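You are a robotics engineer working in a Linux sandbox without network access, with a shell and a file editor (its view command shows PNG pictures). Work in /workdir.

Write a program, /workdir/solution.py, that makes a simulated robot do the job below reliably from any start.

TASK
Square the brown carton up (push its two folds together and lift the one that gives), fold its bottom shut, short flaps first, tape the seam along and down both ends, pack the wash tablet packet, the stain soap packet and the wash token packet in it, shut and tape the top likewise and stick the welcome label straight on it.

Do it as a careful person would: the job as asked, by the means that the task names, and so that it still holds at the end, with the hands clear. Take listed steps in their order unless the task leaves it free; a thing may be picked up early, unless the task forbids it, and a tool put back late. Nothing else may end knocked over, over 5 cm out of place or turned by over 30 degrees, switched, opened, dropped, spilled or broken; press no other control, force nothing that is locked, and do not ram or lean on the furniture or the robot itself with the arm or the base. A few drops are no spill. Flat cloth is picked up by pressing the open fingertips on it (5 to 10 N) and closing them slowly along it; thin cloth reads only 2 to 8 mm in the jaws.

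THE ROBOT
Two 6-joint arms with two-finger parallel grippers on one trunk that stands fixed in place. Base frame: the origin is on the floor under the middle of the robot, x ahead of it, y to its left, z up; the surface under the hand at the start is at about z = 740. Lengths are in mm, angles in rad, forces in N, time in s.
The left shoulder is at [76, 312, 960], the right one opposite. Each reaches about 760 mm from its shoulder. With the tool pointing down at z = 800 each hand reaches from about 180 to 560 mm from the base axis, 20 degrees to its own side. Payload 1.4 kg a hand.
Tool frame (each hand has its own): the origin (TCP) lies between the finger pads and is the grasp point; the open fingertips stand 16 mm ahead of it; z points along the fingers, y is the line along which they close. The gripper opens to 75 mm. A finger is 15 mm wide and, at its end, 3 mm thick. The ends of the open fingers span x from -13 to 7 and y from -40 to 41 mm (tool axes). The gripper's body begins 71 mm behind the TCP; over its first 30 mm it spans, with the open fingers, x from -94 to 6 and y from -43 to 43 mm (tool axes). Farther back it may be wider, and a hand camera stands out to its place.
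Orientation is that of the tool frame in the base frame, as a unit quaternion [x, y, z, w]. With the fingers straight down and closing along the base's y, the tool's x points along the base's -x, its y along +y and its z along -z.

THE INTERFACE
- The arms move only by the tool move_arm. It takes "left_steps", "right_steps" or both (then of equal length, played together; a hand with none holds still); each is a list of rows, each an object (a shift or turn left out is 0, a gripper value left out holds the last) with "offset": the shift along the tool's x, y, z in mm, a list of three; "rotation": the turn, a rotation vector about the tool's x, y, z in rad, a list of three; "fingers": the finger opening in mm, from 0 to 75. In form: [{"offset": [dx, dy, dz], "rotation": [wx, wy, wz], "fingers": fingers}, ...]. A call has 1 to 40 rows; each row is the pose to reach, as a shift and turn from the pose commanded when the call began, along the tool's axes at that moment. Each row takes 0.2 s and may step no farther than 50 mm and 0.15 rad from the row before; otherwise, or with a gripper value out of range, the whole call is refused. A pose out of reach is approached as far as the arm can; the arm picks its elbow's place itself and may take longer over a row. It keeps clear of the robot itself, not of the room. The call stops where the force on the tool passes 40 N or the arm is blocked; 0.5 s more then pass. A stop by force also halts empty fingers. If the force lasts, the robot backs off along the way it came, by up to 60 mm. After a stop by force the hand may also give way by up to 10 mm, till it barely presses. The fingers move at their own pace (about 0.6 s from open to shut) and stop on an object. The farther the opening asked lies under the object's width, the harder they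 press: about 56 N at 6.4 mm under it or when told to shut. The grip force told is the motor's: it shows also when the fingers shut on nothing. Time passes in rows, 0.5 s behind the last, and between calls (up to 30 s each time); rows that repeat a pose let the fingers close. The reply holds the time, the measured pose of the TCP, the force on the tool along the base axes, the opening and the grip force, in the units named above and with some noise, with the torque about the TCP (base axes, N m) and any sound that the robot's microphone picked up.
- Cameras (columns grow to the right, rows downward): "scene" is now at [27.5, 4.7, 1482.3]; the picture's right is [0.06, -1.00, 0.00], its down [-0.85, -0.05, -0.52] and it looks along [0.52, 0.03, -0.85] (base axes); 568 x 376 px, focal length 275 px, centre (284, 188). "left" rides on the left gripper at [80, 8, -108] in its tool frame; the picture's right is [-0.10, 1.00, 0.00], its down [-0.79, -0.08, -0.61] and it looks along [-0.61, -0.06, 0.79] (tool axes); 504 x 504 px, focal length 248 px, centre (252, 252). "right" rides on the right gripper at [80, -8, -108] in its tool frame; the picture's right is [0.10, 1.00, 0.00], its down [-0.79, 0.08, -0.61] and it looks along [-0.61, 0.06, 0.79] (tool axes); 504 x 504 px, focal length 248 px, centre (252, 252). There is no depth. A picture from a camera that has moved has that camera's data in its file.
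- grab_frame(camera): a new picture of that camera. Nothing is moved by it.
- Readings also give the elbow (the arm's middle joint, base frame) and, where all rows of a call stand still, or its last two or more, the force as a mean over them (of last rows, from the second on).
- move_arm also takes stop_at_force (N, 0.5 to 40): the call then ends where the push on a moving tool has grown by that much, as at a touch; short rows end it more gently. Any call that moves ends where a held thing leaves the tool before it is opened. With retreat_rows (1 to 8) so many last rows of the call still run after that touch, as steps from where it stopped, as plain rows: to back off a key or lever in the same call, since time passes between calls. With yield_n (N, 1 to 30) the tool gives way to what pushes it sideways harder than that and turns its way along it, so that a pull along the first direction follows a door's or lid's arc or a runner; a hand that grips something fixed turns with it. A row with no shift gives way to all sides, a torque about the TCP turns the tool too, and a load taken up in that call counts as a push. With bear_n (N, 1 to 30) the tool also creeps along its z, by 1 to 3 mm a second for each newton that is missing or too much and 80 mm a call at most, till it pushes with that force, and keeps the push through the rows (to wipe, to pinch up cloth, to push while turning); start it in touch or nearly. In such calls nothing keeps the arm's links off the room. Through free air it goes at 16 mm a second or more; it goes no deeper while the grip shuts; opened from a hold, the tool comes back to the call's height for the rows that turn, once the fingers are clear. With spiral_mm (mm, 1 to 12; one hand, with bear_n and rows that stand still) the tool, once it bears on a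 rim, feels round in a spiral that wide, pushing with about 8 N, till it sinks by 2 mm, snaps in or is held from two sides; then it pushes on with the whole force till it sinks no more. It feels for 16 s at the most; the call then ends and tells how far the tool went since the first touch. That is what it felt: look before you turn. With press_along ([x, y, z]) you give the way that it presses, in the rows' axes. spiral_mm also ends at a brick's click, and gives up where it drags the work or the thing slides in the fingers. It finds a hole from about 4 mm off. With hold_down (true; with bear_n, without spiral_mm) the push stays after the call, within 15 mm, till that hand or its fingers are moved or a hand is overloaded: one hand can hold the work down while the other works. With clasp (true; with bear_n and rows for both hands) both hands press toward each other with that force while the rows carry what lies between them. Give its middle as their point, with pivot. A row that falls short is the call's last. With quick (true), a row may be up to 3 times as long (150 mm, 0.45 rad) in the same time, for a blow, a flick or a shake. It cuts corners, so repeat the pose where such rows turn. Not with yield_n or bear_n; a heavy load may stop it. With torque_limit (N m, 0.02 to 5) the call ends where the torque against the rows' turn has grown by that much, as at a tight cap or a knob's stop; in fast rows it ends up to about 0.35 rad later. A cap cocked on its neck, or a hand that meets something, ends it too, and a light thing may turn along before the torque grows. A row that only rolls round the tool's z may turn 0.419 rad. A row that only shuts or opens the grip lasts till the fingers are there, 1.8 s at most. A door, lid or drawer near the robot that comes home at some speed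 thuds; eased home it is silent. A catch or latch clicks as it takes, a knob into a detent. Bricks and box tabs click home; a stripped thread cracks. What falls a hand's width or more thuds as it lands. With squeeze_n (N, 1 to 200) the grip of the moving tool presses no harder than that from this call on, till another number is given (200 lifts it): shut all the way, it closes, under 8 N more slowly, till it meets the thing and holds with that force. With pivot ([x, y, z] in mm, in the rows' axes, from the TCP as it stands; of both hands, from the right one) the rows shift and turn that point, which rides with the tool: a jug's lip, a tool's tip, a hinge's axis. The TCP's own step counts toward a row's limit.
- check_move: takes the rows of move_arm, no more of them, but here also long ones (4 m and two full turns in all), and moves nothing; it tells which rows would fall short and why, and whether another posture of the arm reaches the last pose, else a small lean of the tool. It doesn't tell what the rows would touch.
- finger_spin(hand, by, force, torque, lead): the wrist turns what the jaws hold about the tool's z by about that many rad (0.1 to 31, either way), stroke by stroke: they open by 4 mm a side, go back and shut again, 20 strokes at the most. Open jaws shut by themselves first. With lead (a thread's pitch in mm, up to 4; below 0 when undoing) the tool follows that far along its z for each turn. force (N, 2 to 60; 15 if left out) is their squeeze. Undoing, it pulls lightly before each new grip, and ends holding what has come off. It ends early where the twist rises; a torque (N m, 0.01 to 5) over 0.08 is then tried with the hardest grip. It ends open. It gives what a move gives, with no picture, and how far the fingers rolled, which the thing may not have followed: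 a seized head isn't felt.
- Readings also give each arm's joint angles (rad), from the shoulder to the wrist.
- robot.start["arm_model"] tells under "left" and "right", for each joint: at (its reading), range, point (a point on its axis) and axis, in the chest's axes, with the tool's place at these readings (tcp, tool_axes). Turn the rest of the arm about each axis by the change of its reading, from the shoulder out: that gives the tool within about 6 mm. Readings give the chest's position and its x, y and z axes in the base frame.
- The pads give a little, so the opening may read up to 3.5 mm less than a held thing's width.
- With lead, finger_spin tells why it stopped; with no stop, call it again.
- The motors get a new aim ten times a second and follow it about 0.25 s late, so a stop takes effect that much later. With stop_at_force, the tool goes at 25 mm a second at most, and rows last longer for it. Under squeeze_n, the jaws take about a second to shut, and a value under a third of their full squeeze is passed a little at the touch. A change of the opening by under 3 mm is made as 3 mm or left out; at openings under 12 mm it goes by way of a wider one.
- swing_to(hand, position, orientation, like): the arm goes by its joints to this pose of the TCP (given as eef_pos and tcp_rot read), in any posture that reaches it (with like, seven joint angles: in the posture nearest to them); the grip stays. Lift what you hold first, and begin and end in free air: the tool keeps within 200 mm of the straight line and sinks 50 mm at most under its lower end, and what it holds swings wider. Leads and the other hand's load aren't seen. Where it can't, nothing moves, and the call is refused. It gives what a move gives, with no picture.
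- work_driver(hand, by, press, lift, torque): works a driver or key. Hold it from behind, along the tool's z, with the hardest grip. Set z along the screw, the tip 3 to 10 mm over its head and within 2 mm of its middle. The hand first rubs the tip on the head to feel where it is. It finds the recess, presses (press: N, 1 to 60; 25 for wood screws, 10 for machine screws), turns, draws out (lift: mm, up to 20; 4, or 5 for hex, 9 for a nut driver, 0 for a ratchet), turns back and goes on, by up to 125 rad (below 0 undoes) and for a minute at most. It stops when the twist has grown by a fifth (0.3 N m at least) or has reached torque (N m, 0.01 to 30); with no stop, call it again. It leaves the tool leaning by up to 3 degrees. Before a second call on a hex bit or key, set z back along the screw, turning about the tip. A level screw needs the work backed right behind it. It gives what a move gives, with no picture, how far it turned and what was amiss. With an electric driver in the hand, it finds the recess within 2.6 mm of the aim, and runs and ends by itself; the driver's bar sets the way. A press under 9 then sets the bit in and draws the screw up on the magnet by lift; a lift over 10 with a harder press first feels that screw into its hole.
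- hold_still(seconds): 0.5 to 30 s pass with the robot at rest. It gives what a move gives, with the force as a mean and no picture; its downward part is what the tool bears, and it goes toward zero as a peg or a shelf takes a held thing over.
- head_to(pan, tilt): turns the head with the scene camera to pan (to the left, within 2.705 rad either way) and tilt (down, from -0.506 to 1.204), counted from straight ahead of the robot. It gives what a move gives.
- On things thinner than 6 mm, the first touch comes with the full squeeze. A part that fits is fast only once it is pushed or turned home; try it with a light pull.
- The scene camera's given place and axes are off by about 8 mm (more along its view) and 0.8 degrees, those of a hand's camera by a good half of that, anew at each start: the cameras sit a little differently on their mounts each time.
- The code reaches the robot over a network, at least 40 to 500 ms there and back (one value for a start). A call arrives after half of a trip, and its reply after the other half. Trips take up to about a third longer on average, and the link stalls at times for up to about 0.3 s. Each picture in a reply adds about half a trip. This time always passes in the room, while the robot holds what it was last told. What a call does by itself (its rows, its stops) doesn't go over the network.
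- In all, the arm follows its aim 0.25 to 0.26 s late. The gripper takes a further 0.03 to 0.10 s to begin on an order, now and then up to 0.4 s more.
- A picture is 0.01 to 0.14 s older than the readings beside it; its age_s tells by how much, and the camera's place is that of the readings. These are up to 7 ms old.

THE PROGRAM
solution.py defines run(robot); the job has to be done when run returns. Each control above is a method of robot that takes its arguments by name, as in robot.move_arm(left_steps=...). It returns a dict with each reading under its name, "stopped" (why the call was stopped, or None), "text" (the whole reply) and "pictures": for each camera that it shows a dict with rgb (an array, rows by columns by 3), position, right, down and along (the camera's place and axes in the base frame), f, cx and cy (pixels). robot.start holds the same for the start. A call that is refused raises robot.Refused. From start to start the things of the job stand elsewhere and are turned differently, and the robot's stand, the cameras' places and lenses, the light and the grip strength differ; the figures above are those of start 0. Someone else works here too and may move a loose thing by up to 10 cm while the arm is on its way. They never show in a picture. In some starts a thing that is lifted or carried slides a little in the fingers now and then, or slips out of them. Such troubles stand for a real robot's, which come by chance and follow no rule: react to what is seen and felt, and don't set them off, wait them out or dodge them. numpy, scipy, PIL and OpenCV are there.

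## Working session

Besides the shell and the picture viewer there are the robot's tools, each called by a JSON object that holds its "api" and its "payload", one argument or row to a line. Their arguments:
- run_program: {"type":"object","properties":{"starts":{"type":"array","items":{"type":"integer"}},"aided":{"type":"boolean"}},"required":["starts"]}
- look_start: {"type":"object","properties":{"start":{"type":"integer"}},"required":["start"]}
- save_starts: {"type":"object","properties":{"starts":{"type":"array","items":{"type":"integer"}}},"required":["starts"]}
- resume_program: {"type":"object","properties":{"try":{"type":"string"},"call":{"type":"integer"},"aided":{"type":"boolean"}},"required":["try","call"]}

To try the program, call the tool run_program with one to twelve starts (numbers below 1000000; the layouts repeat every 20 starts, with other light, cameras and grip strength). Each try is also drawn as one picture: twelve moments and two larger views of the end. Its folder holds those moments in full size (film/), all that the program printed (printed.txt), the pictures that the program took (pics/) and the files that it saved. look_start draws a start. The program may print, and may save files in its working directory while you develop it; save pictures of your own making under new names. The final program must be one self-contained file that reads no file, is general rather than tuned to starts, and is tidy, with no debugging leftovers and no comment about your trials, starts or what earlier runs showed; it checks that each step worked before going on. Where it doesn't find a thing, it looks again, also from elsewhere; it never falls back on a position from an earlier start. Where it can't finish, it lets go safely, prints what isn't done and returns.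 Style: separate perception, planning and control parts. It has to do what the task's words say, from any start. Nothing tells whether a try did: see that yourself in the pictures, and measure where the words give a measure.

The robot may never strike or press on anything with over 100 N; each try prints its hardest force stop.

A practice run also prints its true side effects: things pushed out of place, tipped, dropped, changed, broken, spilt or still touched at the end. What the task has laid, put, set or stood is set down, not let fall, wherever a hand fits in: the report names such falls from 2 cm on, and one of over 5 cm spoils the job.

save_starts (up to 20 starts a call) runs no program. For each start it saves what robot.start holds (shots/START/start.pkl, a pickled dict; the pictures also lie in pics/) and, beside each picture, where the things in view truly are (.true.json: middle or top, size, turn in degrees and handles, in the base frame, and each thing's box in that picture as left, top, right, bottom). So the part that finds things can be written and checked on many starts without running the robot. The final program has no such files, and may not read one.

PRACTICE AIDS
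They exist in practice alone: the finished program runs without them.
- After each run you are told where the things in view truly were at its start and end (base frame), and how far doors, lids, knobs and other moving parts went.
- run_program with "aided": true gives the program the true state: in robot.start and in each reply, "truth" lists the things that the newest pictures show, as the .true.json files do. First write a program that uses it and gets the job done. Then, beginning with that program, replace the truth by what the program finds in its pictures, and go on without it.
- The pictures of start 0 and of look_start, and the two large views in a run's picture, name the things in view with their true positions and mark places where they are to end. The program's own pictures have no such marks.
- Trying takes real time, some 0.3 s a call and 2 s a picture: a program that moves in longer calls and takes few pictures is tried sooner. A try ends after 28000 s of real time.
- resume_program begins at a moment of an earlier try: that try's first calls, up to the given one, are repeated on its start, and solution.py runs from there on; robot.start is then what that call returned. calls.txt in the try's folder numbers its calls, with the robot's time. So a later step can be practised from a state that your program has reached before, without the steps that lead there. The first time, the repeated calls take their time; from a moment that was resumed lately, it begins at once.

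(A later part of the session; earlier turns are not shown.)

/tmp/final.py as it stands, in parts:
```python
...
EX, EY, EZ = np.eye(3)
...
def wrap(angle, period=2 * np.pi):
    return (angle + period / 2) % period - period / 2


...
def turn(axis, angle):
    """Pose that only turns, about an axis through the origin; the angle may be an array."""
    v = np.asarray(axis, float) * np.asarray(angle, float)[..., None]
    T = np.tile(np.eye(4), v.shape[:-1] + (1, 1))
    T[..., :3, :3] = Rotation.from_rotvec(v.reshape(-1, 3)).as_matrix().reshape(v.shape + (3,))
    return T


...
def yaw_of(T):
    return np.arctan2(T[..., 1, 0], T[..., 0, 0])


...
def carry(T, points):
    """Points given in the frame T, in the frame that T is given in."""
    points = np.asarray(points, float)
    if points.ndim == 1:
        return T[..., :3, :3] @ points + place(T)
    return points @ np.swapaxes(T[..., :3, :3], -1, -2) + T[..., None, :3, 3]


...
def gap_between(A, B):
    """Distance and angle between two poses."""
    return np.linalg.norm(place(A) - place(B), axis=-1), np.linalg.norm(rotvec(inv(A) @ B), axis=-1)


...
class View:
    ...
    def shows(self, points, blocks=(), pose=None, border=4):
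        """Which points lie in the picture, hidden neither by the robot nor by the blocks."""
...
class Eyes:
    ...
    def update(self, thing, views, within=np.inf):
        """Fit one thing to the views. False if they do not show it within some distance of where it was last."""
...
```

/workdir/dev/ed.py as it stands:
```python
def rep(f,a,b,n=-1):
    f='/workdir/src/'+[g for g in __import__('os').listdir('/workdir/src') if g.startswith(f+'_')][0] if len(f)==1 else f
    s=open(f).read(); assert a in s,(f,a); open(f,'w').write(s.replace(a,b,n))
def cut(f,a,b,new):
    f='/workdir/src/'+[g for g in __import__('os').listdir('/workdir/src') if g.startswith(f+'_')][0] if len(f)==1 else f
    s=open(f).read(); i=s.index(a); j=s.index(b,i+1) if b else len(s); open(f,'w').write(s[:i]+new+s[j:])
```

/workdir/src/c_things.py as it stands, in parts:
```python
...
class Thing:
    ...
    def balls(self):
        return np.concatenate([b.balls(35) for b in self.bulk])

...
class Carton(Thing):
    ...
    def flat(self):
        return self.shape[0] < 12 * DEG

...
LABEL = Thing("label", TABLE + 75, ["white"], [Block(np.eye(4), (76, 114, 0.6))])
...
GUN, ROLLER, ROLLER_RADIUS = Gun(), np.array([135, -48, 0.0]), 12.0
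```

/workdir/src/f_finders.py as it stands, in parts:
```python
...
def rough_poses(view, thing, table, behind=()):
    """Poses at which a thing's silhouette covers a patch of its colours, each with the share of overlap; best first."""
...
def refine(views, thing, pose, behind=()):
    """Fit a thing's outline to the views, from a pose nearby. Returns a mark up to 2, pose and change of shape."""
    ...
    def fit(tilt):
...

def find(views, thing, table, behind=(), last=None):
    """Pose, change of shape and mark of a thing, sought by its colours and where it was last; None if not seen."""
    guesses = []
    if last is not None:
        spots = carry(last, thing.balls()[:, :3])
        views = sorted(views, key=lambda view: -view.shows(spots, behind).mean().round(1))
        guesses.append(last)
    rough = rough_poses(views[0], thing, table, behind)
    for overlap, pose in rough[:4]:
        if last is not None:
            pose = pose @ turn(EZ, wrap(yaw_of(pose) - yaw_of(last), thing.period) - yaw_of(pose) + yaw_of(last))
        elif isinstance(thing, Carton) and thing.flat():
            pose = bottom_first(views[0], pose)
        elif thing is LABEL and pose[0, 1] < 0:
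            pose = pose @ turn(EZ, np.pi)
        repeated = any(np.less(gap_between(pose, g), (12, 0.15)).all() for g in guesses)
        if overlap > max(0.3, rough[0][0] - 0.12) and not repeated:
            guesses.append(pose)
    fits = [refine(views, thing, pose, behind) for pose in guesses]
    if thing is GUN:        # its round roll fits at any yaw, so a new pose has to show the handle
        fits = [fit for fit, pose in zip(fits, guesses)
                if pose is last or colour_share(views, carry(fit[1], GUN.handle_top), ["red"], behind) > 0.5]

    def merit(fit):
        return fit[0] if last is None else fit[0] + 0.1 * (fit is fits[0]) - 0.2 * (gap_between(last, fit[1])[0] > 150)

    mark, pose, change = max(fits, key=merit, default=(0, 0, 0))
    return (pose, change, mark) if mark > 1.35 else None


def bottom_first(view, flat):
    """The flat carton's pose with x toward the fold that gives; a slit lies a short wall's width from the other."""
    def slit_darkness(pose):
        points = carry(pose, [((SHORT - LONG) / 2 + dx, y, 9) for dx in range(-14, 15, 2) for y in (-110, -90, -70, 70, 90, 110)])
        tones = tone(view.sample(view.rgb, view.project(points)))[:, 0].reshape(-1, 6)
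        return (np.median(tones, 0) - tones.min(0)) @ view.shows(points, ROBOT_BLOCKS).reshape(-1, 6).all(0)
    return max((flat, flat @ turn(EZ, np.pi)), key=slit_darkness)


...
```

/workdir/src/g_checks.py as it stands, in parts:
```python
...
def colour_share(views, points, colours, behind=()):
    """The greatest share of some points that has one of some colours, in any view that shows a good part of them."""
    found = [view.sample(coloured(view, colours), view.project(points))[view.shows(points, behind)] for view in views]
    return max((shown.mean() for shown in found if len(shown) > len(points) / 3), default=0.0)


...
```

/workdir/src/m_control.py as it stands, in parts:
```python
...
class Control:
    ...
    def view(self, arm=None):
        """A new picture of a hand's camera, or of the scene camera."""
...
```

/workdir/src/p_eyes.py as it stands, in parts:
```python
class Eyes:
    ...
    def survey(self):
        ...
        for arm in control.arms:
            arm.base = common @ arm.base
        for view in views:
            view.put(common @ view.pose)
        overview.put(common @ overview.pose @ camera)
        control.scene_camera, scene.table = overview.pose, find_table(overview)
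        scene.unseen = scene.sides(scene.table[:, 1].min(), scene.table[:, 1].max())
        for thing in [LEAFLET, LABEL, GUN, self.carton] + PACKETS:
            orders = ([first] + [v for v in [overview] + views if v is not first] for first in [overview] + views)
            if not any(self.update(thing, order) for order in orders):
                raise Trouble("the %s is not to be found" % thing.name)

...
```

```bash
cd /workdir; cat src/t_packets.py src/r_job.py src/w_run.py
```

```text
class PacketWork(CartonWork):
    """Moving the packets out of the way, and into the carton."""

    def clear_packets(self):
        for packet in sorted(set(PACKETS) & set(self.scene.poses), key=lambda packet: self.scene.poses[packet][0, 3]):
            self.park(packet)

    def park(self, packet):
        """See to it that a packet lies where the left hand can take it from above, and off the stations."""
        for load in (4, 6, 8, 9, 9, 9, 9, 9):       # in case it has to be dragged, and the fingertips slip on it
            getting_there = functools.partial(self.carrying_mark, self.left, packet)
            spot = parking_spot(self.left, packet, self.scene, self.stations, getting_there)
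            if spot is None:
                self.drag_packet(packet, load)
            elif gap_between(spot, self.scene.poses[packet])[0] > 0:
                self.carry_low(self.left, packet, spot)
            else:
                return
            self.eyes.confirm(packet, [self.left])
        raise Trouble("the %s cannot be got out of the way" % packet.name)

    def pack(self, packet):
        """Put a packet in the carton, unless it has got there already, and see it there."""
        arm, carton = self.left, self.carton
        if packet in self.scene.poses:
            self.crosswise()
            self.lower_in(packet)
        else:
            work = facing_right(self.scene.poses[carton]) @ carton.middle()
            self.control.travel(arm, self.ways([packing_move(arm, packet)], work, carton)[arm][0], 0)
        self.eyes.confirm(carton, [arm])
        if not any(shows_inside(view, packet, self.scene.poses[carton] @ carton.middle()) for view in self.eyes.views):
            self.eyes.locate(packet)
            raise Trouble("the %s is not in the carton" % packet.name)

    def lower_in(self, packet):
        arm, control, carton = self.left, self.control, self.carton
        if self.mark([picking_move(arm, packet)], self.scene.poses[packet], packet) < -0.8:
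            self.park(packet)
        picking = [picking_move(arm, packet)]
        path = self.approach(packet, lambda pose: self.ways(picking, pose, packet), packet.opening)[arm]
        self.take(arm, packet, path[1])
        control.follow({arm: path[0]}, 12)
        path = self.approach_carton([packing_move(arm, packet)], facing_right, None)[arm]
        control.settle({arm: path[0]}, 2.5)
        control.follow({arm: path[1:-1]}, 12)
        self.set_down(arm, path[-1] @ inv(arm.grip), packet.width + 9)
        del self.scene.poses[packet]
        if packet is TABLETS:
            push = self.ways([stowing_move(arm)], facing_right(self.scene.poses[carton]) @ carton.middle(), carton)[arm]
            control.follow({arm: push[0]}, 8)
            control.grip([arm], 0)
            control.follow({arm: push[1:]}, 6)
        control.follow({arm: path[-2::-1]}, 12)

    def drag_packet(self, packet, load):
        arm, control = self.left, self.control

        def plan(pose):
            return self.ways([dragging_move(arm, packet, dragging_route(arm, packet, self.scene))], HERE, packet)

        path = self.approach(packet, plan)[arm]
        control.follow({arm: path[1]}, 10)
        control.follow({arm: dragging(arm, path[1:-1], load)}, 10)
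        control.lift([arm])
        self.scene.poses[packet] = shift(place(path[-2]) - place(path[1])) @ self.scene.poses[packet]


# ======================================================================================================================
# The job
# ======================================================================================================================


class Worker:
    """What all steps share: the scene, the arms, the eyes, and ways of getting hands to a thing."""

    def __init__(self, robot):
        self.scene, self.carton = Scene(), Carton()
        self.control = Control(robot, self.scene)
        self.eyes = Eyes(self.control, self.carton)
        self.left, self.right = self.arms = self.control.arms
        self.stations = None
        self.taken_from = {}        # for each thing, the poses from which it has been picked up

    def around(self, *things):
        """The blocks to keep off while working on some things."""
        return self.scene.blocks(things + ("table",))

    def span(self):
        """How far the two hands' fingertips are from each other."""
        return np.linalg.norm(self.left.tip() - self.right.tip())

    def ways(self, moves, work, *things):
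        return {move.arm: move.path(work, self.around(*things)) for move in moves}

    def mark(self, moves, work, *things):
        return min(move.best(work, self.around(*things), None, HOPELESS)[0] for move in moves)

    def low_route(self, thing, goal):
        """The way of a small thing to a goal: just over the table or, if packets are in the way, just over them."""
        scene, start = self.scene, self.scene.poses[thing]
        low = (thing, self.carton) if self.carton.flat() else (thing,)
        way = shift(0, 0, 14) @ slide_route(thing, start, goal, self.around(*low), scene.table, 20)
        if clearance(carry_balls(way[1:-1], thing.balls()), self.around(*low)).min() < 5:
            way = shift(0, 0, 48) @ slide_route(thing, start, goal, self.around(*low, *PACKETS), scene.table, 20)
        return np.r_[start[None], way, goal[None]]

    def go_to_start(self, paths, opening):
        """Bring hands to where their paths begin; a hand that is in the way goes to rest first."""
        control = self.control
        for arm, path in paths.items():
            needed = arm.balls(arm.joints(path if arm.other not in paths else path[:1])).reshape(-1, 4)
            if ball_gap(needed, arm.other.balls()) < 40:
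                control.travel(arm.other, rest_pose(arm.other))
            control.travel(arm, path[0], opening[arm] if isinstance(opening, dict) else opening)

    def take(self, arm, thing, pose):
        """Close a hand on a packet or the gun at a tool pose."""
        control = self.control
        control.follow({arm: pose}, 10)
        control.settle({arm: pose})
        control.grip([arm], 0, squeeze_n=thing.squeeze)
        if not -7 < arm.width - thing.width < 5:
            control.grip([arm], OPEN)
            control.lift([arm], 60)
            self.eyes.locate(thing)
            raise Trouble("the %s was missed" % thing.name)
        self.taken_from.setdefault(thing, []).append(self.scene.poses.pop(thing))
        meant, reached = inv(self.taken_from[thing][-1]) @ np.array([pose, arm.pose()])
        arm.holding = thing
        arm.grip = moved_to(meant, [reached[0, 3], meant[1, 3], reached[2, 3]])     # the jaws centre it

    def set_down(self, arm, goal, opening):
        """Lower what a hand holds from just above a pose until it stands, and let go."""
        control, thing, pose = self.control, arm.holding, goal @ arm.grip
        control.settle({arm: shift(0, 0, 12) @ pose}, 3)
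        control.follow({arm: shift(0, 0, -12) @ control.aim(arm)}, 5)
        if arm.emptied():
            raise Trouble("the %s has slipped out of the hand" % thing.name)
        arm.holding, self.scene.poses[thing] = None, goal
        control.follow({arm: arm.pressing(pose, -EZ)}, 5)
        control.grip([arm], opening)

    def put_back(self, arm):
        """Lay what a hand holds down where it was picked up."""
        control, thing = self.control, arm.holding
        spot = self.taken_from[thing][-1]
        control.travel(arm, shift(0, 0, 70) @ spot @ arm.grip, step=25)
        control.follow({arm: shift(0, 0, 12) @ spot @ arm.grip}, 10)
        self.set_down(arm, spot, thing.opening)
        control.lift([arm], 70)
        self.eyes.confirm(thing, [arm])

    def carrying_mark(self, arm, thing, spot):
        """How easy it is for a hand to take a packet or the gun to a spot."""
        if gap_between(spot, self.scene.poses[thing])[0] == 0:
            return 1.0
        return self.mark([carrying_move(arm, thing, self.low_route(thing, spot))], HERE, thing)

    def carry_low(self, arm, thing, spot):
        """Take a packet or the gun to a spot, hardly lifting it."""
        def plan(pose):
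            return self.ways([carrying_move(arm, thing, self.low_route(thing, spot))], HERE, thing)

        path = self.approach(thing, plan, thing.opening)[arm]
        self.take(arm, thing, path[1])
        self.control.follow({arm: np.r_[path[2:-2], [shift(0, 0, 14) @ spot @ arm.grip]]}, 15)
        self.set_down(arm, spot, thing.opening)
        self.control.lift([arm], 60)

    def approach(self, thing, plan, opening=0.0):
        """Go to the start of the paths that plan(pose of the thing) gives, and see that the thing is still there."""
        for _ in range(4):
            pose = self.scene.poses[thing]
            paths = plan(pose)
            self.go_to_start(paths, opening)
            if not self.eyes.glance(thing, paths):
                self.eyes.locate(thing)
            elif np.less(gap_between(pose, self.scene.poses[thing]), (10, 0.09)).all():
                return {arm: self.scene.poses[thing] @ inv(pose) @ path for arm, path in paths.items()}
        raise Trouble("the %s does not stay where it is seen" % thing.name)

    def approach_carton(self, moves, facing, opening=0.0):
        """Approach the standing carton for some moves, whose frame is its middle, facing a given way."""
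        carton = self.carton
        return self.approach(carton, lambda pose: self.ways(moves, facing(pose) @ carton.middle(), carton), opening)


def part(paths, which):
    return {arm: path[which] for arm, path in paths.items()}


def dragging(arm, path, load):
    """Commands that press the fingertips down along a path and overcome the friction of what they drag."""
    ahead = unit(np.gradient(place(path @ TIP), axis=0) + 1e-6)
    load *= min(1, 65 / gap_between(arm.pressing(path, load * (0.5 * ahead - EZ)), path)[0].max())     # or the robot halts
    return np.r_[arm.pressing(path[:1], -load * EZ), arm.pressing(path, load * (0.5 * ahead - EZ))]


class Job(PacketWork, TapeWork, LabelWork):
    """The steps in their order. Each checks its result and can be begun again after trouble."""

    def steps(self):
        packing = [("pack the " + packet.name, functools.partial(self.pack, packet)) for packet in PACKETS]
        return [("find the things", self.eyes.survey), ("make room", self.make_room),
                ("square the carton up", self.square_up), ("stand the carton up", self.stand_up),
                ("fold the bottom shut", self.fold_shut), ("tape the bottom", self.tape_seam),
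                ("turn the carton over", self.turn_over), *packing,
                ("fold the top shut", self.fold_shut), ("tape the top", self.tape_seam),
                ("put the tape gun back", self.return_gun), ("stick the label on", self.stick_label)]

    def make_room(self):
        self.stations = Stations(self.scene, self.arms, self.carton)
        self.clear_packets()

    def attempt(self, name, step):
        """Do a step, beginning it again after trouble. Returns whether it is done."""
        self.scene.body_room = BODY_ROOM
        for again in range(5):
            try:
                if again:
                    self.recover()
                if self.stations and set(self.eyes.review()) & set(PACKETS):
                    self.clear_packets()
                step()
                return True
            except Exception as trouble:
                print("Trouble (%s): %s." % (name, trouble))
                self.scene.body_room += 8 * ("robot's body" in str(trouble))
        return False

    def let_go(self):
        """Get the hands off the work and put down what they hold, but for the label. Returns what they have lost."""
        control, lost = self.control, []
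        for arm in self.arms:
            if arm.emptied():
                lost.append(arm.holding)
                arm.holding = None
            if clearance(arm.balls(), self.scene.blocks()) < 15:
                control.ease_off(arm, None if arm.holding else {arm: max(arm.width, 20)})
        for arm in self.arms:
            if arm.holding not in (None, PEELED):
                with contextlib.suppress(Trouble):
                    control.travel(arm.other, rest_pose(arm.other))
                self.put_back(arm)
        return lost

    def recover(self):
        """Free the hands and look for the things again."""
        for thing in self.let_go():
            try:
                self.eyes.locate(thing)
            except Trouble:
                if thing is GUN:        # a packet may have fallen into the carton
                    raise
        if self.stations:
            with contextlib.suppress(Trouble):      # a step that may have tipped the carton looks for it in all stances
                pose = self.eyes.locate(self.carton)
                folded = self.carton.shape[[2, 4]].min() > 45 * DEG
                if folded and not seam_taped(self.eyes.views, pose @ self.carton.middle()):
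                    for arm in self.arms:
                        self.gauge_long_flap(arm)

    def withdraw(self):
        """Leave the hands empty and clear of everything."""
        for action in (self.let_go, functools.partial(self.eyes.stand_back, rest_pose, OPEN)):
            try:
                action()
            except Exception as trouble:
                print("Trouble (clear the hands): %s." % trouble)


def run(robot):
    job = Job(robot)
    steps = job.steps()
    while steps and job.attempt(*steps[0]):
        del steps[0]
    job.withdraw()
    print("Not done: %s." % ", ".join(name for name, _ in steps) if steps else "Done.")
```

```bash
cd /workdir; cat src/u_tape.py src/n_stroke.py src/m_control.py
```

```text
class TapeWork(CartonWork):
    """Taping a seam."""

    def tape_seam(self):
        """Tape the upper seam; a second strip goes over one that was heard to fail."""
        carton = self.carton
        if not self.right.holding:
            self.fold_shut()
            self.fetch_gun()
        try:
            sound = self.lay_strip() or self.lay_strip()
            self.put_back(self.right)
            self.eyes.locate(carton)
            if not seam_taped(self.eyes.views, self.scene.poses[carton] @ carton.middle()):
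                raise Trouble("the tape does not cover the seam")
        except Trouble:
            carton.expect(long=(65, 25))
            raise
        if not sound:
            raise Trouble("the tape does not reach down both ends in one piece")

    def fetch_gun(self):
        """Take the gun in the grip for taping; it has to be turned round on the table for that."""
        arm, scene = self.right, self.scene
        if self.mark([wielding_move(arm)], scene.poses[GUN], GUN) < -0.5:
            getting_there = functools.partial(self.carrying_mark, arm, GUN)
            self.carry_low(arm, GUN, regrip_spot(arm, scene, self.stations.taken, getting_there))
            self.eyes.confirm(GUN, [arm])
        path = self.approach(GUN, lambda pose: self.ways([wielding_move(arm)], pose, GUN), GUN.opening)[arm]
        self.take(arm, GUN, path[1])
        self.eyes.note_grip(arm)
        self.control.follow({arm: path[0]}, 10)

    def return_gun(self):
        home = self.taken_from[GUN][0]
        for _ in range(3):
            if np.less(gap_between(self.scene.poses[GUN], home), (15, 0.15)).all():
                return
            self.carry_low(self.right, GUN, home)
            self.eyes.confirm(GUN, [self.right])
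        raise Trouble("the tape gun is not back in its place")

    def hold_flaps_down(self):
        """Press both long flaps flat with the left hand's fingers astride the seam."""
        carton, control, arm = self.carton, self.control, self.left
        astride = taping_moves(self.arms)[1]
        path = self.approach_carton([astride], facing_ahead, OPEN)[arm]
        fingers = Contact(arm)
        control.settle({arm: path[0]}, 3)
        control.follow({arm: shift(0, 0, 35) @ path[1]}, 10)
        control.follow({arm: fingers.command(shift(0, 0, 15) @ path[1], -8 * EZ)}, 6, fingers={arm: (OPEN, 50)})
        for force in (12, 12, HOLDING_FORCE):
            fingers.learn()
            control.follow({arm: fingers.command(path[1], -force * EZ)}, 6)
        carton.expect(long=(89, 2))
        self.eyes.glance(carton, [arm])

    def shift_hold(self, move):
        """Take the left hand to another hold on the carton while the roller holds it."""
        control, left = self.control, self.left
        path = move.path(facing_ahead(self.scene.poses[self.carton]) @ self.carton.middle(), self.around(self.carton))
        control.lift([left], 40)
        control.travel(left, path[0], 0, step=25)
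        control.follow({left: path[1]}, 10)
        control.follow({left: left.pressing(path[1], -move.push * EZ)}, 8)

    def check_grip(self):
        """Allow for a little sliding of the gun in the fingers; after more, it has to be laid down and taken anew."""
        arm, meant = self.right, self.right.grip
        self.eyes.gauge_grip(arm)
        if gap_between(meant, arm.grip)[1] > 11 * DEG:
            if arm.margin(hovering(self.taken_from[GUN][-1] @ arm.grip[None], 70)).min() < 0.1:
                arm.grip = blend(meant, arm.grip, 0.3)
            raise Trouble("the tape gun has slid in the fingers")

    def lay_strip(self):
        """Lay a strip up the far end, along the seam and down the near end, and cut it. True if it sounded right."""
        carton, control, (left, right) = self.carton, self.control, self.arms
        self.hold_flaps_down()
        lane = facing_ahead(self.scene.poses[carton]) @ carton.middle() @ LANE
        beside, behind = taping_moves(self.arms)[2:]
        control.travel(right, lane @ gun_in_lane(*STROKE[0]) @ right.grip, step=25)
        self.check_grip()
        stroke = Stroke(control, lane)
        for _ in range(2):
            stroke.roll(*STROKE[0])
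        stroke.up_far_end()
        if not stroke.heard("rip"):
            raise Trouble("the tape does not stick")
        self.shift_hold(beside)
        for along in np.linspace(-90, 106, 12):
            stroke.roll(*on_top(along), (0, -ROLLING_FORCE))
        self.shift_hold(behind)
        along_top = stroke.heard("rip")
        stroke.down_near_end()
        sound = stroke.heard("rip") > along_top and not stroke.heard("snap")
        stroke.cut()
        control.lift([left], 50)
        control.travel(left, rest_pose(left))
        return sound

class Stroke:
    """Leads the tape gun's roller round the carton; its touches correct the lane, and the tape's sounds are counted."""

    def __init__(self, control, lane):
        self.control, self.arm, self.lane = control, control.right, lane
        self.roller = Contact(self.arm, carry(inv(self.arm.grip), ROLLER))
        self.first_sound = len(control.sounds)

    def pose(self, along, up, slope):
        return self.lane @ gun_in_lane(along, up, slope) @ self.arm.grip

    def at(self):
        return carry(inv(self.lane), self.roller.at())

    def heard(self, sound):
        return " ".join(self.control.sounds[self.first_sound:]).count(sound)

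    def roll(self, along, up, slope, push=(0, 0), feel=10.0, gain=0.6):
        """Lead the roller to a place; where it pushes, it keeps to the surface that it has met."""
        goal, force = np.array([along, 0.0, up]), np.array([push[0], 0.0, push[1]])
        normal = unit(force + 1e-9) * np.any(force)
        goal += normal * np.clip((self.at() - goal) @ normal, -feel, feel)
        command = self.roller.command(self.pose(goal[0], goal[2], slope), self.lane[:3, :3] @ force)
        self.control.follow({self.arm: command}, 6)
        self.roller.learn(gain)
        if (self.at() - [along, 0, up]) @ normal > 22:
            raise Trouble("the carton gave way under the tape gun")

    def stick(self, along, up, slope, way):
        """Press the roller on an end wall until the tape is heard to stick. Returns the push to go on with."""
        before = self.heard("rip")
        self.roll(along, up, slope, (2.5 * way, 0), feel=0)
        for force in (4, 5, 6, 7):
            self.roll(along, up, slope, (force * way, 0))
            if self.heard("rip") > before:
                break
        return max(ROLLING_FORCE, force + 0.5) * way, 0

    def up_far_end(self):
        for _ in range(2):
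            self.roll(-END - 20, -START_DEPTH, 95)
        push = self.stick(-END, -START_DEPTH, 95, 1)
        self.lane = self.lane @ shift(np.clip(self.at()[0] + END - 1, -15, 15), 0, 0)
        for up, slope in ((-22, 94), (-13, 92), (-5, 91)):
            self.roll(-END, up, slope, push)
        self.roll(-END, -2, 90)
        for _ in range(3):
            self.roll(-END + 2, 17, 90)
            if self.at()[2] > 13:
                break
        for _ in range(4):
            self.roll(-102, 15, 88, (0, -1), feel=0, gain=0.8)
            if self.at()[0] > -107:
                break
        for force in (ROLLING_FORCE, 9):
            self.roll(-102, 12, 88, (0, -force))

    def down_near_end(self):
        self.lane = self.lane @ shift(0, 0, np.clip(self.at()[2] + 1 - ROLLER_RADIUS, -10, 10))
        self.roll(END - 12, 13, 40, gain=0.3)
        self.roll(END + 4, 6, 39, gain=0.5)
        for _ in range(4):
            self.roll(END + 7, -14, 38, gain=0.7)
            if self.at()[2] < -9:
                break
        push = self.stick(END, -13, 38, -1)
        for up in (-23, -33, -CUT_DEPTH, -CUT_DEPTH):
            self.roll(END, up, 38, push)

    def cut(self):
        """Tip the gun against the near end until its blade is heard to cut, and take it away."""
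        before = self.heard("snap")
        for slope in range(44, 75, 6):
            self.roll(END, -CUT_DEPTH, slope, (-ROLLING_FORCE, 0))
            if self.heard("snap") > before:
                break
        self.roll(END + 30, -38, 55)


# ======================================================================================================================
# Control
# ======================================================================================================================


def in_rows(paths, step, spin):
    """Cut paths of equal length into rows no longer than a step and a spin."""
    gaps = [gap_between(path[:-1], path[1:]) for path in paths.values()]
    time = np.r_[0, np.cumsum(np.max([np.maximum(d / step, a / spin) for d, a in gaps], 0) + 1e-6)]
    long = np.flatnonzero(np.diff(time) > 1)
    corners = np.unique(np.r_[0, long, long + 1, len(time) - 1])
    ticks = np.concatenate([np.linspace(time[a], time[b], int(np.ceil(time[b] - time[a])) + 1)[1:]
                            for a, b in zip(corners, corners[1:])])
    at = np.interp(ticks, time, np.arange(len(time)))
    leg = np.minimum(at.astype(int), len(time) - 2)
    return {arm: blend(path[leg], path[leg + 1], at - leg) for arm, path in paths.items()}


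class Control:
    """Moves the two arms and takes pictures. Poses are true ones; the robot is told them in its own terms."""

    def __init__(self, robot, scene):
        self.robot, self.scene = robot, scene
        self.left, self.right = self.arms = Arm("left"), Arm("right")
        self.left.other, self.right.other = self.right, self.left
        self.nominal = {arm: Arm(arm.name) for arm in self.arms}    # the arms as the robot believes them to be
        self.scene_camera = None                                    # its true pose, once that is known
        self.excess = {}                                            # of brightness, for each hand's camera and for None
        self.unsure = set(self.arms)                                # arms whose command is known only roughly
        self.halted, self.sounds = None, []
        self.note(robot.start)
        self.told = {arm: self.read_joints(arm) for arm in self.arms}       # the postures last commanded
        for arm, nominal in self.nominal.items():
            nominal.camera = inv(nominal.pose(self.told[arm])) @ told_pose(robot.start["pictures"][arm.name])
            arm.camera = nominal.camera

    def note(self, reply):
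        self.reply = reply
        self.sounds += [str(value) for key, value in reply.items() if "heard" in key or "sound" in key]
        for arm in self.arms:
            arm.q, arm.width = self.read_joints(arm), reply[arm.name + "_width"]

    def read_joints(self, arm):
        T = shift(self.reply[arm.name + "_eef_pos"])
        T[:3, :3] = Rotation.from_quat(self.reply[arm.name + "_tcp_rot"]).as_matrix()
        return self.nominal[arm].joints(T)

    def meant(self, arm):
        """The posture that the last command should give in free air."""
        return self.told[arm] - arm.sag(self.told[arm])

    def aim(self, arm):
        return arm.pose(self.meant(arm))

    def view(self, arm=None):
        """A new picture of a hand's camera, or of the scene camera."""
        name = arm.name if arm else "scene"
        picture = self.robot.grab_frame(camera=name)["pictures"][name]
        pose = told_pose(picture) if self.scene_camera is None else self.scene_camera
        if arm:
            arm.q = self.nominal[arm].joints(told_pose(picture) @ inv(self.nominal[arm].camera))
            pose = arm.pose() @ arm.camera
        return View(picture, pose, np.concatenate([a.hiding() for a in self.arms]), self.excess.get(arm, 0.0))

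    def play(self, rows, fingers=None, **options):
        """Send rows of poses ({arm: poses}, of equal length). Returns how many were done before any halt.

        `fingers` gives for an arm an opening, or a first and a last one.
        """
        postures = {arm: arm.joints(poses) for arm, poses in rows.items()}
        postures = {arm: within_limits(q + arm.sag(q)) for arm, q in postures.items()}
        count = len(next(iter(rows.values())))
        for first in range(0, count, 40):
            steps = {}
            for arm, q in postures.items():
                relative = inv(self.nominal[arm].pose(self.told[arm])) @ self.nominal[arm].pose(q[first:first + 40])
                steps[arm.name + "_steps"] = [dict(offset=p.tolist(), rotation=w.tolist())
                                              for p, w in zip(place(relative), rotvec(relative))]
                if fingers and arm in fingers:
                    ramp = np.linspace(*np.broadcast_to(fingers[arm], 2), count + 1)[1 + first:]
                    for row, opening in zip(steps[arm.name + "_steps"], ramp):
                        row["fingers"] = float(min(opening, OPEN))
            strain = {arm: self.told[arm] - arm.q for arm in rows}
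            try:
                self.note(self.robot.move_arm(**steps, **options))
            except self.robot.Refused as refusal:
                raise Trouble("a move was refused: %s" % refusal) from None
            shortfalls = ("%s: %s" % item for item in self.reply.items() if "out of reach" in item[0])
            self.halted = self.reply["stopped"] or next(shortfalls, None)
            if self.reply["stopped"]:
                self.told.update({arm: arm.q for arm in rows})
            elif self.halted:
                self.told.update({arm: arm.q + strain[arm] for arm in rows})
                self.unsure |= set(rows)
            if self.halted:
                return first + int(re.findall(r"row (\d+)", self.halted + " row 1")[0]) - 1
            self.told.update({arm: q[first:first + 40][-1] for arm, q in postures.items()})
        return count

    def follow(self, paths, step=20.0, spin=0.1, fingers=None, **options):
        """Go straight from pose to pose ({arm: pose or poses}), the hands in step with each other."""
        for _ in range(8):
            rows = in_rows({arm: np.r_[self.aim(arm)[None], np.reshape(path, (-1, 4, 4))] for arm, path in paths.items()}, step, spin)
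            done = self.play(rows, fingers, **options)
            if not self.halted or "stop_at_force" in options:
                return
            if "left the tool" not in self.halted or any(arm.holding for arm in paths):
                break
            paths = {arm: poses[done:] for arm, poses in rows.items()}      # empty fingers that brush card can seem to lose it
            fingers = fingers and {arm: np.ravel(opening)[-1] for arm, opening in fingers.items()}
        raise Trouble("a move ended early: " + self.halted)

    def grip(self, arms, opening, **options):
        """Open or shut the jaws, and again if the robot halts them on the way."""
        for _ in range(3):
            self.play({arm: self.aim(arm)[None] for arm in arms}, dict.fromkeys(arms, opening), **options)
            if "left the tool" not in (self.halted or ""):
                break

    def lift(self, arms, by=50.0):
        """Stop pressing and go straight up."""
        self.follow({arm: shift(0, 0, np.array([6, by])) @ arm.pose() for arm in arms}, 12)

    def ease_off(self, arm, fingers=None):
        """Stop pressing and draw a hand back a little, as far as that can be done."""
        back = shift(0, 0, 20) @ arm.pose() @ shift(0, 0, -25)
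        self.play(in_rows({arm: np.array([self.aim(arm), arm.pose()])}, 10, 0.1), fingers)
        self.play(in_rows({arm: np.array([self.aim(arm), back])}, 10, 0.1))

    def restate(self, arm):
        """Tell a hand in free air its pose outright, if a call that fell short has left its command in doubt."""
        if arm in self.unsure:
            q = within_limits(self.told[arm], 0.05)
            self.told[arm], T = q, self.nominal[arm].pose(q)
            goal = dict(position=place(T).tolist(), orientation=Rotation.from_matrix(T[:3, :3]).as_quat().tolist())
            with contextlib.suppress(self.robot.Refused):
                self.note(self.robot.swing_to(hand=arm.name, like=np.insert(q, 2, 0).tolist(), **goal))
                self.unsure.discard(arm)

    def travel(self, arm, goal, opening=None, without=(), step=40.0):
        """Bring a hand to a pose through free air, round whatever is in the way."""
        q = arm.joints(goal)
        if joint_margin(q) < -0.02:
            raise Trouble("a place is out of the %s hand's reach" % arm.name)
        hand = arm.hand_balls()
        if opening is not None:
            hand = np.r_[arm.hand_balls(max(opening, arm.width)), finger_balls(min(opening, arm.width))]
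        for room in (22, 35, 50):
            self.restate(arm)
            way = route(arm, arm.q, q, hand, self.scene.blocks(without), arm.other.hiding(), room)
            postures = [np.linspace(a, b, int(np.abs(b - a).max() / 0.05) + 2)[1:] for a, b in zip(way, way[1:])]
            try:
                return self.follow({arm: arm.pose(np.concatenate(postures))}, step, 0.13 * step / 40, None if opening is None else {arm: opening})
            except Trouble:
                if room == 50 or "out of reach" not in (self.halted or ""):
                    raise

    def corrected(self, arm, goal, gain=1.0):
        """The command that should bring a hand to a pose under the load that it bears now."""
        return arm.pose(within_limits(self.meant(arm) + gain * (arm.joints(goal) - arm.q)))

    def settle(self, goals, within=1.5):
        """Take up the joints' sag and friction, so that the hands reach some poses, unless they rest on something."""
        def miss(arm):
            return np.linalg.norm(place(goals[arm] @ TIP) - arm.tip())

        aims, hardly_less = {arm: self.aim(arm) for arm in goals}, {arm: max(8, 0.7 * miss(arm)) for arm in goals}
        for last in (False, False, True):
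            if max(map(miss, goals)) < within:
                break
            resting = [arm for arm in goals if last and miss(arm) > hardly_less[arm]]
            self.follow({arm: aims[arm] if arm in resting else self.corrected(arm, T) for arm, T in goals.items()})


class Contact:
    """Leads a tool point from pose to pose while it bears on something, and learns what the stiffness model misses."""

    def __init__(self, arm, point=place(TIP)):
        self.arm, self.point = arm, point
        self.trim, self.goal, self.normal = np.zeros(6), None, None

    def at(self):
        return carry(self.arm.pose(), self.point)

    def command(self, goal, force=np.zeros(3)):
        arm, q = self.arm, self.arm.joints(goal)
        self.goal, self.normal = goal, unit(force + 1e-9) * np.any(force)
        return arm.pose(q + arm.strain(q, force, self.point) + self.trim)

    def learn(self, gain=0.6):
        """Trim the next commands by what the last one has missed, except in the direction of the force."""
        along = self.normal * ((self.at() - carry(self.goal, self.point)) @ self.normal)
        self.trim = np.clip(self.trim + gain * (self.arm.joints(shift(along) @ self.goal) - self.arm.q), -0.12, 0.12)
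```

```bash
cd /workdir/dev; python3 - <<'E'
from ed import *
cut('f','def find(views, thing, table, behind=(), last=None):','def bottom_first(','''def find(views, thing, table, behind=(), last=None):
    """Pose, change of shape and mark of a thing, sought by its colours and where it was last; None if not seen."""
    if last is not None:
        spots = carry(last, thing.balls()[:, :3])
        views = sorted(views, key=lambda view: -view.shows(spots, behind).mean().round(1))
    for lead in views[:1] if last is not None and isinstance(thing, Carton) else views:     # a small thing may be hidden from some
        mark, pose, change = best_fit(lead, views, thing, table, behind, last)
        if mark > 1.35:
            return pose, change, mark
    return None


def best_fit(lead, views, thing, table, behind, last):
    """Mark, pose and change of shape of the best fit to some views, from a last pose and from those that one view suggests."""
    guesses = [] if last is None else [last]
    rough = rough_poses(lead, thing, table, behind)
    for overlap, pose in rough[:4]:
        if last is not None:
            pose = pose @ turn(EZ, wrap(yaw_of(pose) - yaw_of(last), thing.period) - yaw_of(pose) + yaw_of(last))
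        elif isinstance(thing, Carton) and thing.flat():
            pose = bottom_first(lead, pose)
        elif thing is LABEL and pose[0, 1] < 0:
            pose = pose @ turn(EZ, np.pi)
        repeated = any(np.less(gap_between(pose, g), (12, 0.15)).all() for g in guesses)
        if overlap > max(0.3, rough[0][0] - 0.12) and not repeated:
            guesses.append(pose)
    fits = [refine(views, thing, pose, behind) for pose in guesses]
    if thing is GUN:        # its round roll fits at any yaw, so a new pose has to show the handle
        fits = [fit for fit, pose in zip(fits, guesses)
                if pose is last or colour_share(views, carry(fit[1], GUN.handle_top), ["red"], behind) > 0.5]

    def merit(fit):
        return fit[0] if last is None else fit[0] + 0.1 * (fit is fits[0]) - 0.2 * (gap_between(last, fit[1])[0] > 150)

    return max(fits, key=merit, default=(0, 0, 0))


''')
rep('p','''            orders = ([first] + [v for v in [overview] + views if v is not first] for first in [overview] + views)
            if not any(self.update(thing, order) for order in orders):
''','''            if not self.update(thing, [overview] + views):
''')
E
sed -n 1,80p base.py; cat /workdir/tries/123*117*/printed.txt 2>/dev/null || ls -d /workdir/*/123_start117
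```

```text
import glob,sys,pickle
exec(''.join(open(f).read() for f in sorted(glob.glob('/workdir/src/[a-y]_*.py')))+open('/workdir/dev/dbg.py').read()); DRY[0]=True
def draw(view,blocks,behind=(),k=1,col=(0,255,0),im=None):
    if im is None: im=cv2.resize(view.raw[...,::-1],None,fx=k,fy=k,interpolation=cv2.INTER_CUBIC)
    o=Outline(view,view.pose,blocks,behind,2,spacing=4)
    for p,f in zip(o.pixels,o.free): cv2.circle(im,tuple(((p+.5)*k-.5).round().astype(int).tolist()),1 if k>1.5 else 0,col if f else (255,0,255),-1)
    return im
def mont(I,cols,f='/tmp/a.png'):
    h=max(i.shape[0] for i in I); w=max(i.shape[1] for i in I); I=[np.pad(i,((0,h-i.shape[0]),(0,w-i.shape[1]),(0,0))) for i in I]; I+=[I[0]*0]*(-len(I)%cols)
    cv2.imwrite(f,np.vstack([np.hstack(I[i:i+cols]) for i in range(0,len(I),cols)]))
def survey_data(st):
    d=pickle.load(open(sorted(glob.glob(f'/workdir/runs/*_start{st}/data.pkl'))[-1],'rb')); arms=[Arm('left'),Arm('right')]
    for a in arms: a.camera=d['mount'][a.name]
    d['truth']={**tdict(__import__('lay').truth(st).values()),**d['truth']}
    return d,arms
def views_of(d,arms,cam=np.eye(4)):
    V={'scene':[],'left':[],'right':[]}
    for s in d['shots']:
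        for a in arms: a.q=s['q'][a.name]
        a=[a for a in arms if a.name==s['cam']]
        V[s['cam']].append(View(s['pic'],a[0].pose()@a[0].camera if a else told_pose(s['pic'])@cam,np.concatenate([a.hiding() for a in arms])))
    return V
def true_blocks(t):
    T,W,_=carton_from_truth(t)
    return carton_blocks(T,W*DEG)+[Block(true_pose(v),v['size'],n) for n,v in t.items() if 'packet' in n]
import json
def pic(f):
    d=json.load(open(f.replace('.png','.json'))); d=d.get('camera',d) if isinstance(d.get('camera'),dict) else d
    return dict(d,rgb=cv2.imread(f)[...,::-1])
def view_of(job,f):
    c=job.control; p=pic(f); n=f.split('_')[-1][:-4]
    if n=='scene': return View(p,c.scene_camera,np.concatenate([a.hiding() for a in c.arms]))
    a=getattr(c,n); a.q=c.nominal[a].joints(told_pose(p)@inv(c.nominal[a].camera))
    return View(p,a.pose()@a.camera,np.concatenate([a.hiding() for a in c.arms]))
def ck_views(f):
    """job and the last views (scene, hands) taken with the arms as they stand at a checkpoint"""
    job=load_job(f,None)[0]; d=os.path.dirname(f); n=int(f.rsplit('_',1)[1][:-4]); c=job.control
    F=sorted(glob.glob(d+'/pics/*.png'),key=lambda s:int(os.path.basename(s).split('_')[0]))
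    calls=[int(l.split()[0]) for l in open(d+'/calls.txt') if 'grab_frame' in l]; calls=calls[-len(F):]
    F=[p for p,k in zip(F[-len(calls):],calls) if k<=n]; i=max(k for k,p in enumerate(F) if 'scene' in p)
    V=[view_of(job,p) for p in F[i:][::-1]][::-1]
    return job,V
class Replay(Fake):
    """kinematic robot that shows the pictures of an unaided try in their order"""
    def __init__(s,run):
        st=int(run.split('start')[1]); Fake.__init__(s,shot(st)); s.truth={}
        s.F=sorted(glob.glob('/workdir/runs/%s/pics/*.png'%run),key=lambda f:int(os.path.basename(f).split('_')[0]))[3:]
    def fresh(s): return {}
    def grab_frame(s,camera):
        f=s.F.pop(0); assert camera in os.path.basename(f),(camera,f)
        r=s.reply(); r['pictures'][camera]=pic(f); return r
def surveyed(run):
    f='/tmp/job_%s.pkl'%run
    if not os.path.exists(f):
        job=Job(Replay(run)); job.eyes.survey(); job.control.robot=None; job.control.reply={}
        Pk(open(f,'wb')).dump((job,0,{}))
    return load_job(f,None)[0]
def views3(job,run,n):
    c=job.control; d='/workdir/runs/%s/pics/%03d_'
    F=[d%(run,n)+'scene.png',d%(run,n+1)+'left.png',d%(run,n+2)+'right.png']
    for f in F[1:]: view_of(job,f)
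    V=[view_of(job,f) for f in F]
    for v,k in zip(V,(None,c.left,c.right)): v.excess=c.excess[k]
    return V
/workdir/runs/123_start117
```

```bash
cd /workdir; cat src/h_planning.py | sed -n 1,255p
```

```text
# ======================================================================================================================
# Planning
# ======================================================================================================================


HOPELESS = -1.8        # moves are marked from 1 (easy) down; at this mark one is not tried
BODY_ROOM = 10.0       # the robot keeps its arms about this far off its own body


class Scene:
    """Where the table and the things are, as last seen."""

    def __init__(self):
        self.table, self.poses = None, {}
        self.body_room = BODY_ROOM
        self.unseen = [Block(shift(600, 0, 780), (800, 1400, 80)), Block(shift(800, 100, 870), (460, 700, 280)),
                       *self.sides(-480, 460)]

    @staticmethod
    def sides(right, left):
        """Nothing is known of the room beside the table, so the arms keep out of it."""
        return [Block(shift(0, y, 1000), (700, 200, 2000), "room") for y in (right - 190, left + 190)]

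    def blocks(self, without=()):
        """All that the arms must keep off, but for some things or the table."""
        things = [b for thing, pose in self.poses.items() if thing not in without for b in thing.blocks(pose)]
        body = [b.grown(self.body_room) for b in ROBOT_BLOCKS]
        return things + self.unseen + body + ([] if "table" in without else [TABLE_BLOCK])

    def outlines(self, without=()):
        return [b for thing, pose in self.poses.items() if thing not in without for b in thing.outline(pose)]


def clearance(balls, blocks, other=None):
    """Least distance from each set of balls to the blocks and to the other balls."""
    least = np.full(balls.shape[:-2], 200.0)
    low, high = balls[..., :3].reshape(-1, 3).min(0) - 100, balls[..., :3].reshape(-1, 3).max(0) + 100
    for block in blocks:
        corners = block.corners()
        if (corners.max(0) > low).all() and (corners.min(0) < high).all():
            least = np.minimum(least, (block.distance(balls[..., :3]) - balls[..., 3]).min(-1))
    if other is not None:
        least = np.minimum(least, ball_gap(balls, other))
    return least


def ball_gap(a, b, enough=90.0):
    """Least distance from each set of balls in a to the balls b, as far as it is less than enough."""
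    gaps = np.full(a.shape[:-1], enough + a[..., 3].max())
    for radius in np.unique(b[:, 3]):
        centres = KDTree(b[b[:, 3] == radius, :3], balanced_tree=False)
        gaps = np.minimum(gaps, centres.query(a[..., :3], distance_upper_bound=gaps.max() + radius)[0] - radius)
    return (gaps - a[..., 3]).min(-1)


def orientations(axis, cone, step=10 * DEG, rolls=24):
    """Tool orientations whose z lies within a cone round an axis, and the angle of each from that axis."""
    base = frame(np.zeros(3), axis, EX if abs(unit(axis)[0]) < 0.9 else EY)
    found, tilts = [], []
    for tilt in np.arange(0, cone + 1e-6, step):
        for way in np.linspace(0, 2 * np.pi, max(1, int(2 * np.pi * np.sin(tilt) / step)), endpoint=False):
            leaning = base @ turn((np.cos(way), np.sin(way), 0), tilt)
            found.append(leaning @ turn(EZ, np.arange(rolls) * 2 * np.pi / rolls))
            tilts += [tilt] * rolls
    return np.concatenate(found), np.array(tilts)


class Move:
    """The paths (ways x poses, in the work's frame) by which a hand can do its part in a step, each with a cost."""

    def __init__(self, arm, paths, cost=0.0, opening=0.0, load=NOTHING, room=15.0, meanwhile=None, push=0.0):
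        self.arm, self.paths, self.room = arm, np.reshape(paths, (-1,) + np.shape(paths)[-3:]), room
        self.opening = opening
        self.push = push                # the force with which the hand presses down at the path's end
        self.meanwhile = meanwhile      # a move of the other hand, with one way, that this one has to leave room for
        self.cost = np.broadcast_to(cost, np.shape(paths)[:-3]).ravel()
        self.hand, self.bare = arm.hand_balls(opening, load), arm.hand_balls(opening, NOTHING)
        self.stout = np.r_[self.bare[:, 3] > 0, np.zeros(len(load), bool)]      # all but fingers and load

    def within(self, T):
        """The same move, for a frame in which its own frame is T."""
        move = copy.copy(self)
        move.paths, move.meanwhile = T @ self.paths, self.meanwhile and self.meanwhile.within(T)
        return move

    def balls(self, path):
        return self.arm.balls(self.arm.joints(path), self.hand).reshape(-1, 4)

    def claimed(self, work):
        """The balls of its first way, with the margin that the robot keeps between its own arms."""
        q = self.arm.joints(work @ self.paths[0])
        padded = self.arm.balls(q, self.bare) + [0, 0, 0, 42]
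        return np.concatenate([self.arm.balls(q, self.hand), padded], 1).reshape(-1, 4)

    def ease(self, work):
        """Postures for a place of the work (or for many), and a mark up to 1 for each way by its reach and cost."""
        q = self.arm.joints(work[..., None, None, :, :] @ self.paths)
        margin = np.where(np.abs(np.diff(q, axis=-2)).max((-1, -2), initial=0) > 1.6, -1, joint_margin(q).min(-1))
        return q, np.minimum(margin / 0.3, 1) - self.cost - 3 * (margin < 0.02)

    def best(self, work, blocks, other=None, beat=-np.inf):
        """Mark and number of the best way, clearance included; ways that cannot beat a given mark are skipped."""
        q, bound = self.ease(work)
        other = self.meanwhile.claimed(work) if self.meanwhile else other
        order, found = np.argsort(-bound), (-np.inf, 0)
        for i in range(0, len(order), 8):
            batch = order[i:i + 8]
            if max(found[0], beat) >= bound[batch[0]]:
                break
            found = max(found, *zip(bound[batch] + self.crowded(q[batch], blocks, other), batch))
        return found

    def crowded(self, q, blocks, other=None):
        """What some ways, given by their postures, lose for want of room. The robot also checks the told posture."""
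        if self.push:
            q = np.concatenate([q, q[:, -1:] + self.arm.strain(q[:, -1:], -self.push * EZ, place(TIP))], 1)
        balls = self.arm.balls(q, self.hand)
        stout = np.r_[self.stout, np.ones(balls.shape[-2] - len(self.stout), bool)]
        gap = np.minimum(clearance(balls, blocks, other), (balls[..., 2] - balls[..., 3])[..., stout].min(-1) - TABLE + 4).min(1)
        return crowding(gap, self.room)

    def also_at(self, work, blocks):
        """Charge each way with how hard it is at another place of the work."""
        q, marks = self.ease(work)
        self.cost = (1 - marks - self.crowded(q, blocks)) / 2
        self.cost[self.cost > 1] = np.inf
        return self

    def path(self, work, blocks, other=None):
        mark, way = self.best(work, blocks, other, HOPELESS)
        if mark <= HOPELESS:
            raise Trouble("the %s hand has no posture for the step" % self.arm.name)
        return work @ self.paths[way]


def crowding(gap, room):
    """What a mark loses by too small a clearance."""
    return -1.5 * np.clip(1 - gap / room, 0, 3) ** 2 - 2 * (gap < 0)


def best_station(stations, cost, moves, blocks, getting_there=None):
    """Of many places for the work, the one where the hardest of some moves is easiest. Returns its mark and number.

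    The likeliest places are also marked by `getting_there`.
    """
    bound = -np.asarray(cost, float) + 1
    for move in moves:
        hopeful = np.flatnonzero(bound > HOPELESS)
        batches = 1 + len(hopeful) * move.paths[..., 0, 0].size // 100000
        for some in np.array_split(hopeful, batches) if len(hopeful) else []:
            bound[some] = np.minimum(bound[some], move.ease(stations[some])[1].max(-1) - cost[some])
    found, tried = (HOPELESS, 0), 0
    for i in np.argsort(-bound):
        mark = bound[i]
        for move in moves:
            if mark > found[0] + 0.01:
                mark = min(mark, move.best(stations[i], blocks, None, found[0] + cost[i])[0] - cost[i])
        if getting_there and mark > found[0] + 0.01:
            mark, tried = min(mark, getting_there(stations[i]) - cost[i]), tried + 1
        found = (mark, i) if mark > found[0] + 0.01 else found
        if tried > (40 if found[0] <= HOPELESS else 12):
            break
    return found


def route(arm, start, goal, hand, blocks, other, room=22.0):
    """Postures from start to goal between which straight joint moves keep clear."""
    ends = arm.balls(np.array([start, goal]), hand)
    end_gaps = clearance(ends, blocks, other)
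    least_bend = min(FOREARM_BEND + 0.55, start[2], goal[2]) - 0.01

    def free(a, b):
        q = np.linspace(a, b, int(np.abs(b - a).max() / 0.035) + 2)
        balls = arm.balls(q, hand)
        away = np.linalg.norm(balls[:, None, :, :3] - ends[..., :3], axis=-1).max(-1)
        need = np.minimum(room, (np.minimum(end_gaps, room) - 3 + 0.12 * away).min(1))
        return (clearance(balls, blocks, other) >= need).all() and (q[:, 2] > least_bend).all()

    def shortened(way):
        kept, i = [way[0]], 0
        while i < len(way) - 1:
            i = next(j for j in range(len(way) - 1, i, -1) if j == i + 1 or free(way[i], way[j]))
            kept.append(way[i])
        return kept

    def escapes(q):
        T = arm.pose(q)
        tries = [shift(0, 0, up) @ T @ shift(0, 0, -back) for up, back in
                 ((60, 0), (0, 50), (60, 50), (130, 0), (130, 70), (220, 60), (0, 120))]
        return [e for e in arm.joints(np.array(tries)) if joint_margin(e) > 0.02 and free(q, e)]

    if free(start, goal):
        return [start, goal]
    trees = [[[q]] + [[q, e] for e in escapes(q)] for q in (start, goal)]
    for a, b in sorted(itertools.product(*trees), key=lambda ab: np.abs(np.diff(ab[0] + ab[1][::-1], axis=0)).sum()):
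        if free(a[-1], b[-1]):
            return shortened(a + b[::-1])
    rng = np.random.default_rng(0)
    for n in range(500):
        grow, meet = trees[n % 2], trees[1 - n % 2]
        aim = start + (goal - start) * rng.random() + rng.normal(size=6) * (0.25 + n / 800)
        aim = np.clip(aim - [0, 0.15, 0.1, 0, 0, 0], JOINT_LOW + 0.1, JOINT_HIGH - 0.1)
        near = min(grow, key=lambda way: np.linalg.norm(way[-1] - aim))
        aim = near[-1] + (aim - near[-1]) * min(1, 0.6 / np.linalg.norm(aim - near[-1]))
        if free(near[-1], aim):
            grow.append(near + [aim])
            far = min(meet, key=lambda way: np.linalg.norm(way[-1] - aim))
            if free(aim, far[-1]):
                way = grow[-1] + far[::-1]
                return shortened(way[::-1] if n % 2 else way)
    raise Trouble("the %s arm finds no free way" % arm.name)


def slide_route(thing, start, goal, blocks, table, room=12.0):
    """Poses along which a thing slides over the table from start to goal, bent round what is in the way."""
    half = np.linspace(0, 1, 7)
    bends = np.array([shift(dx, dy, 0) @ blend(start, goal, u) for u in (0.5, 0, 1)
                      for dx in (0, -40, 40, -90, 90) for dy in (0, -40, 40, -100, 100, -180, 180)])
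    routes = np.array([np.r_[blend(start, bend, half), blend(bend, goal, half[1:])] for bend in bends])
    gaps = clearance(carry_balls(routes, thing.balls()), blocks)
    lack = np.maximum(np.minimum(room, gaps[:, [0, -1]].min(1, keepdims=True)) - gaps, 0).max(1)
    lack += np.maximum(min(40, inside(table, place(start))) - inside(table, place(routes)), 0).max(1)
    steps, turns = gap_between(routes[:, :-1], routes[:, 1:])
    return routes[np.argmin(np.hypot(steps, 100 * turns).sum(1) + 40 * lack + np.linspace(0, 1, len(routes)))]


def rest_pose(arm):
    """Where a hand waits: beside the work and out of the scene camera's way."""
    return arm.pose(np.array([-0.35, -0.15, 1.55, 1.0, np.pi / 2, -0.1]) - arm.zero)


def watch_pose(arm):
    """Where a hand's camera sees the work from the side."""
    return arm.pose(np.array([-0.46, -0.22, 1.95, 1.3, 0.74, -1.1]) - arm.zero)


def view_axis(arm):
    """The middle of that part of a hand's picture which the fingers leave free, as a frame in the tool frame."""
    return arm.camera @ turn(EX, 22 * DEG)


def survey_postures(arm, scene, count=10):
    """Postures that differ as much as they can while the hand's camera looks at the table's middle."""
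    q = np.random.default_rng(1).uniform([-0.3, -0.6, 0.9, -1.0, 0.6, -1.8], [1.3, 1.0, 2.4, 1.35, 2.55, 1.8], (6000, 6))
    eyes = arm.pose(q) @ view_axis(arm)
    sight = np.array([500, 50 * arm.side, TABLE]) - place(eyes)
    far = np.linalg.norm(sight, axis=1)
    q = q[(np.sum(sight * eyes[:, :3, 2], 1) > 0.93 * far) & (far > 230) & (far < 480) & (-sight[:, 2] > 0.45 * far)]
    q = q[clearance(arm.balls(q), scene.blocks(), arm.other.balls()) > 65]
    picked = [q[np.linalg.norm(q - q.mean(0), axis=1).argmin()]]
    while len(picked) < count:
        picked.append(q[np.linalg.norm(q[:, None] - picked, axis=-1).min(1).argmax()])
    return sorted(picked, key=lambda posture: -posture[5] * arm.side)
```

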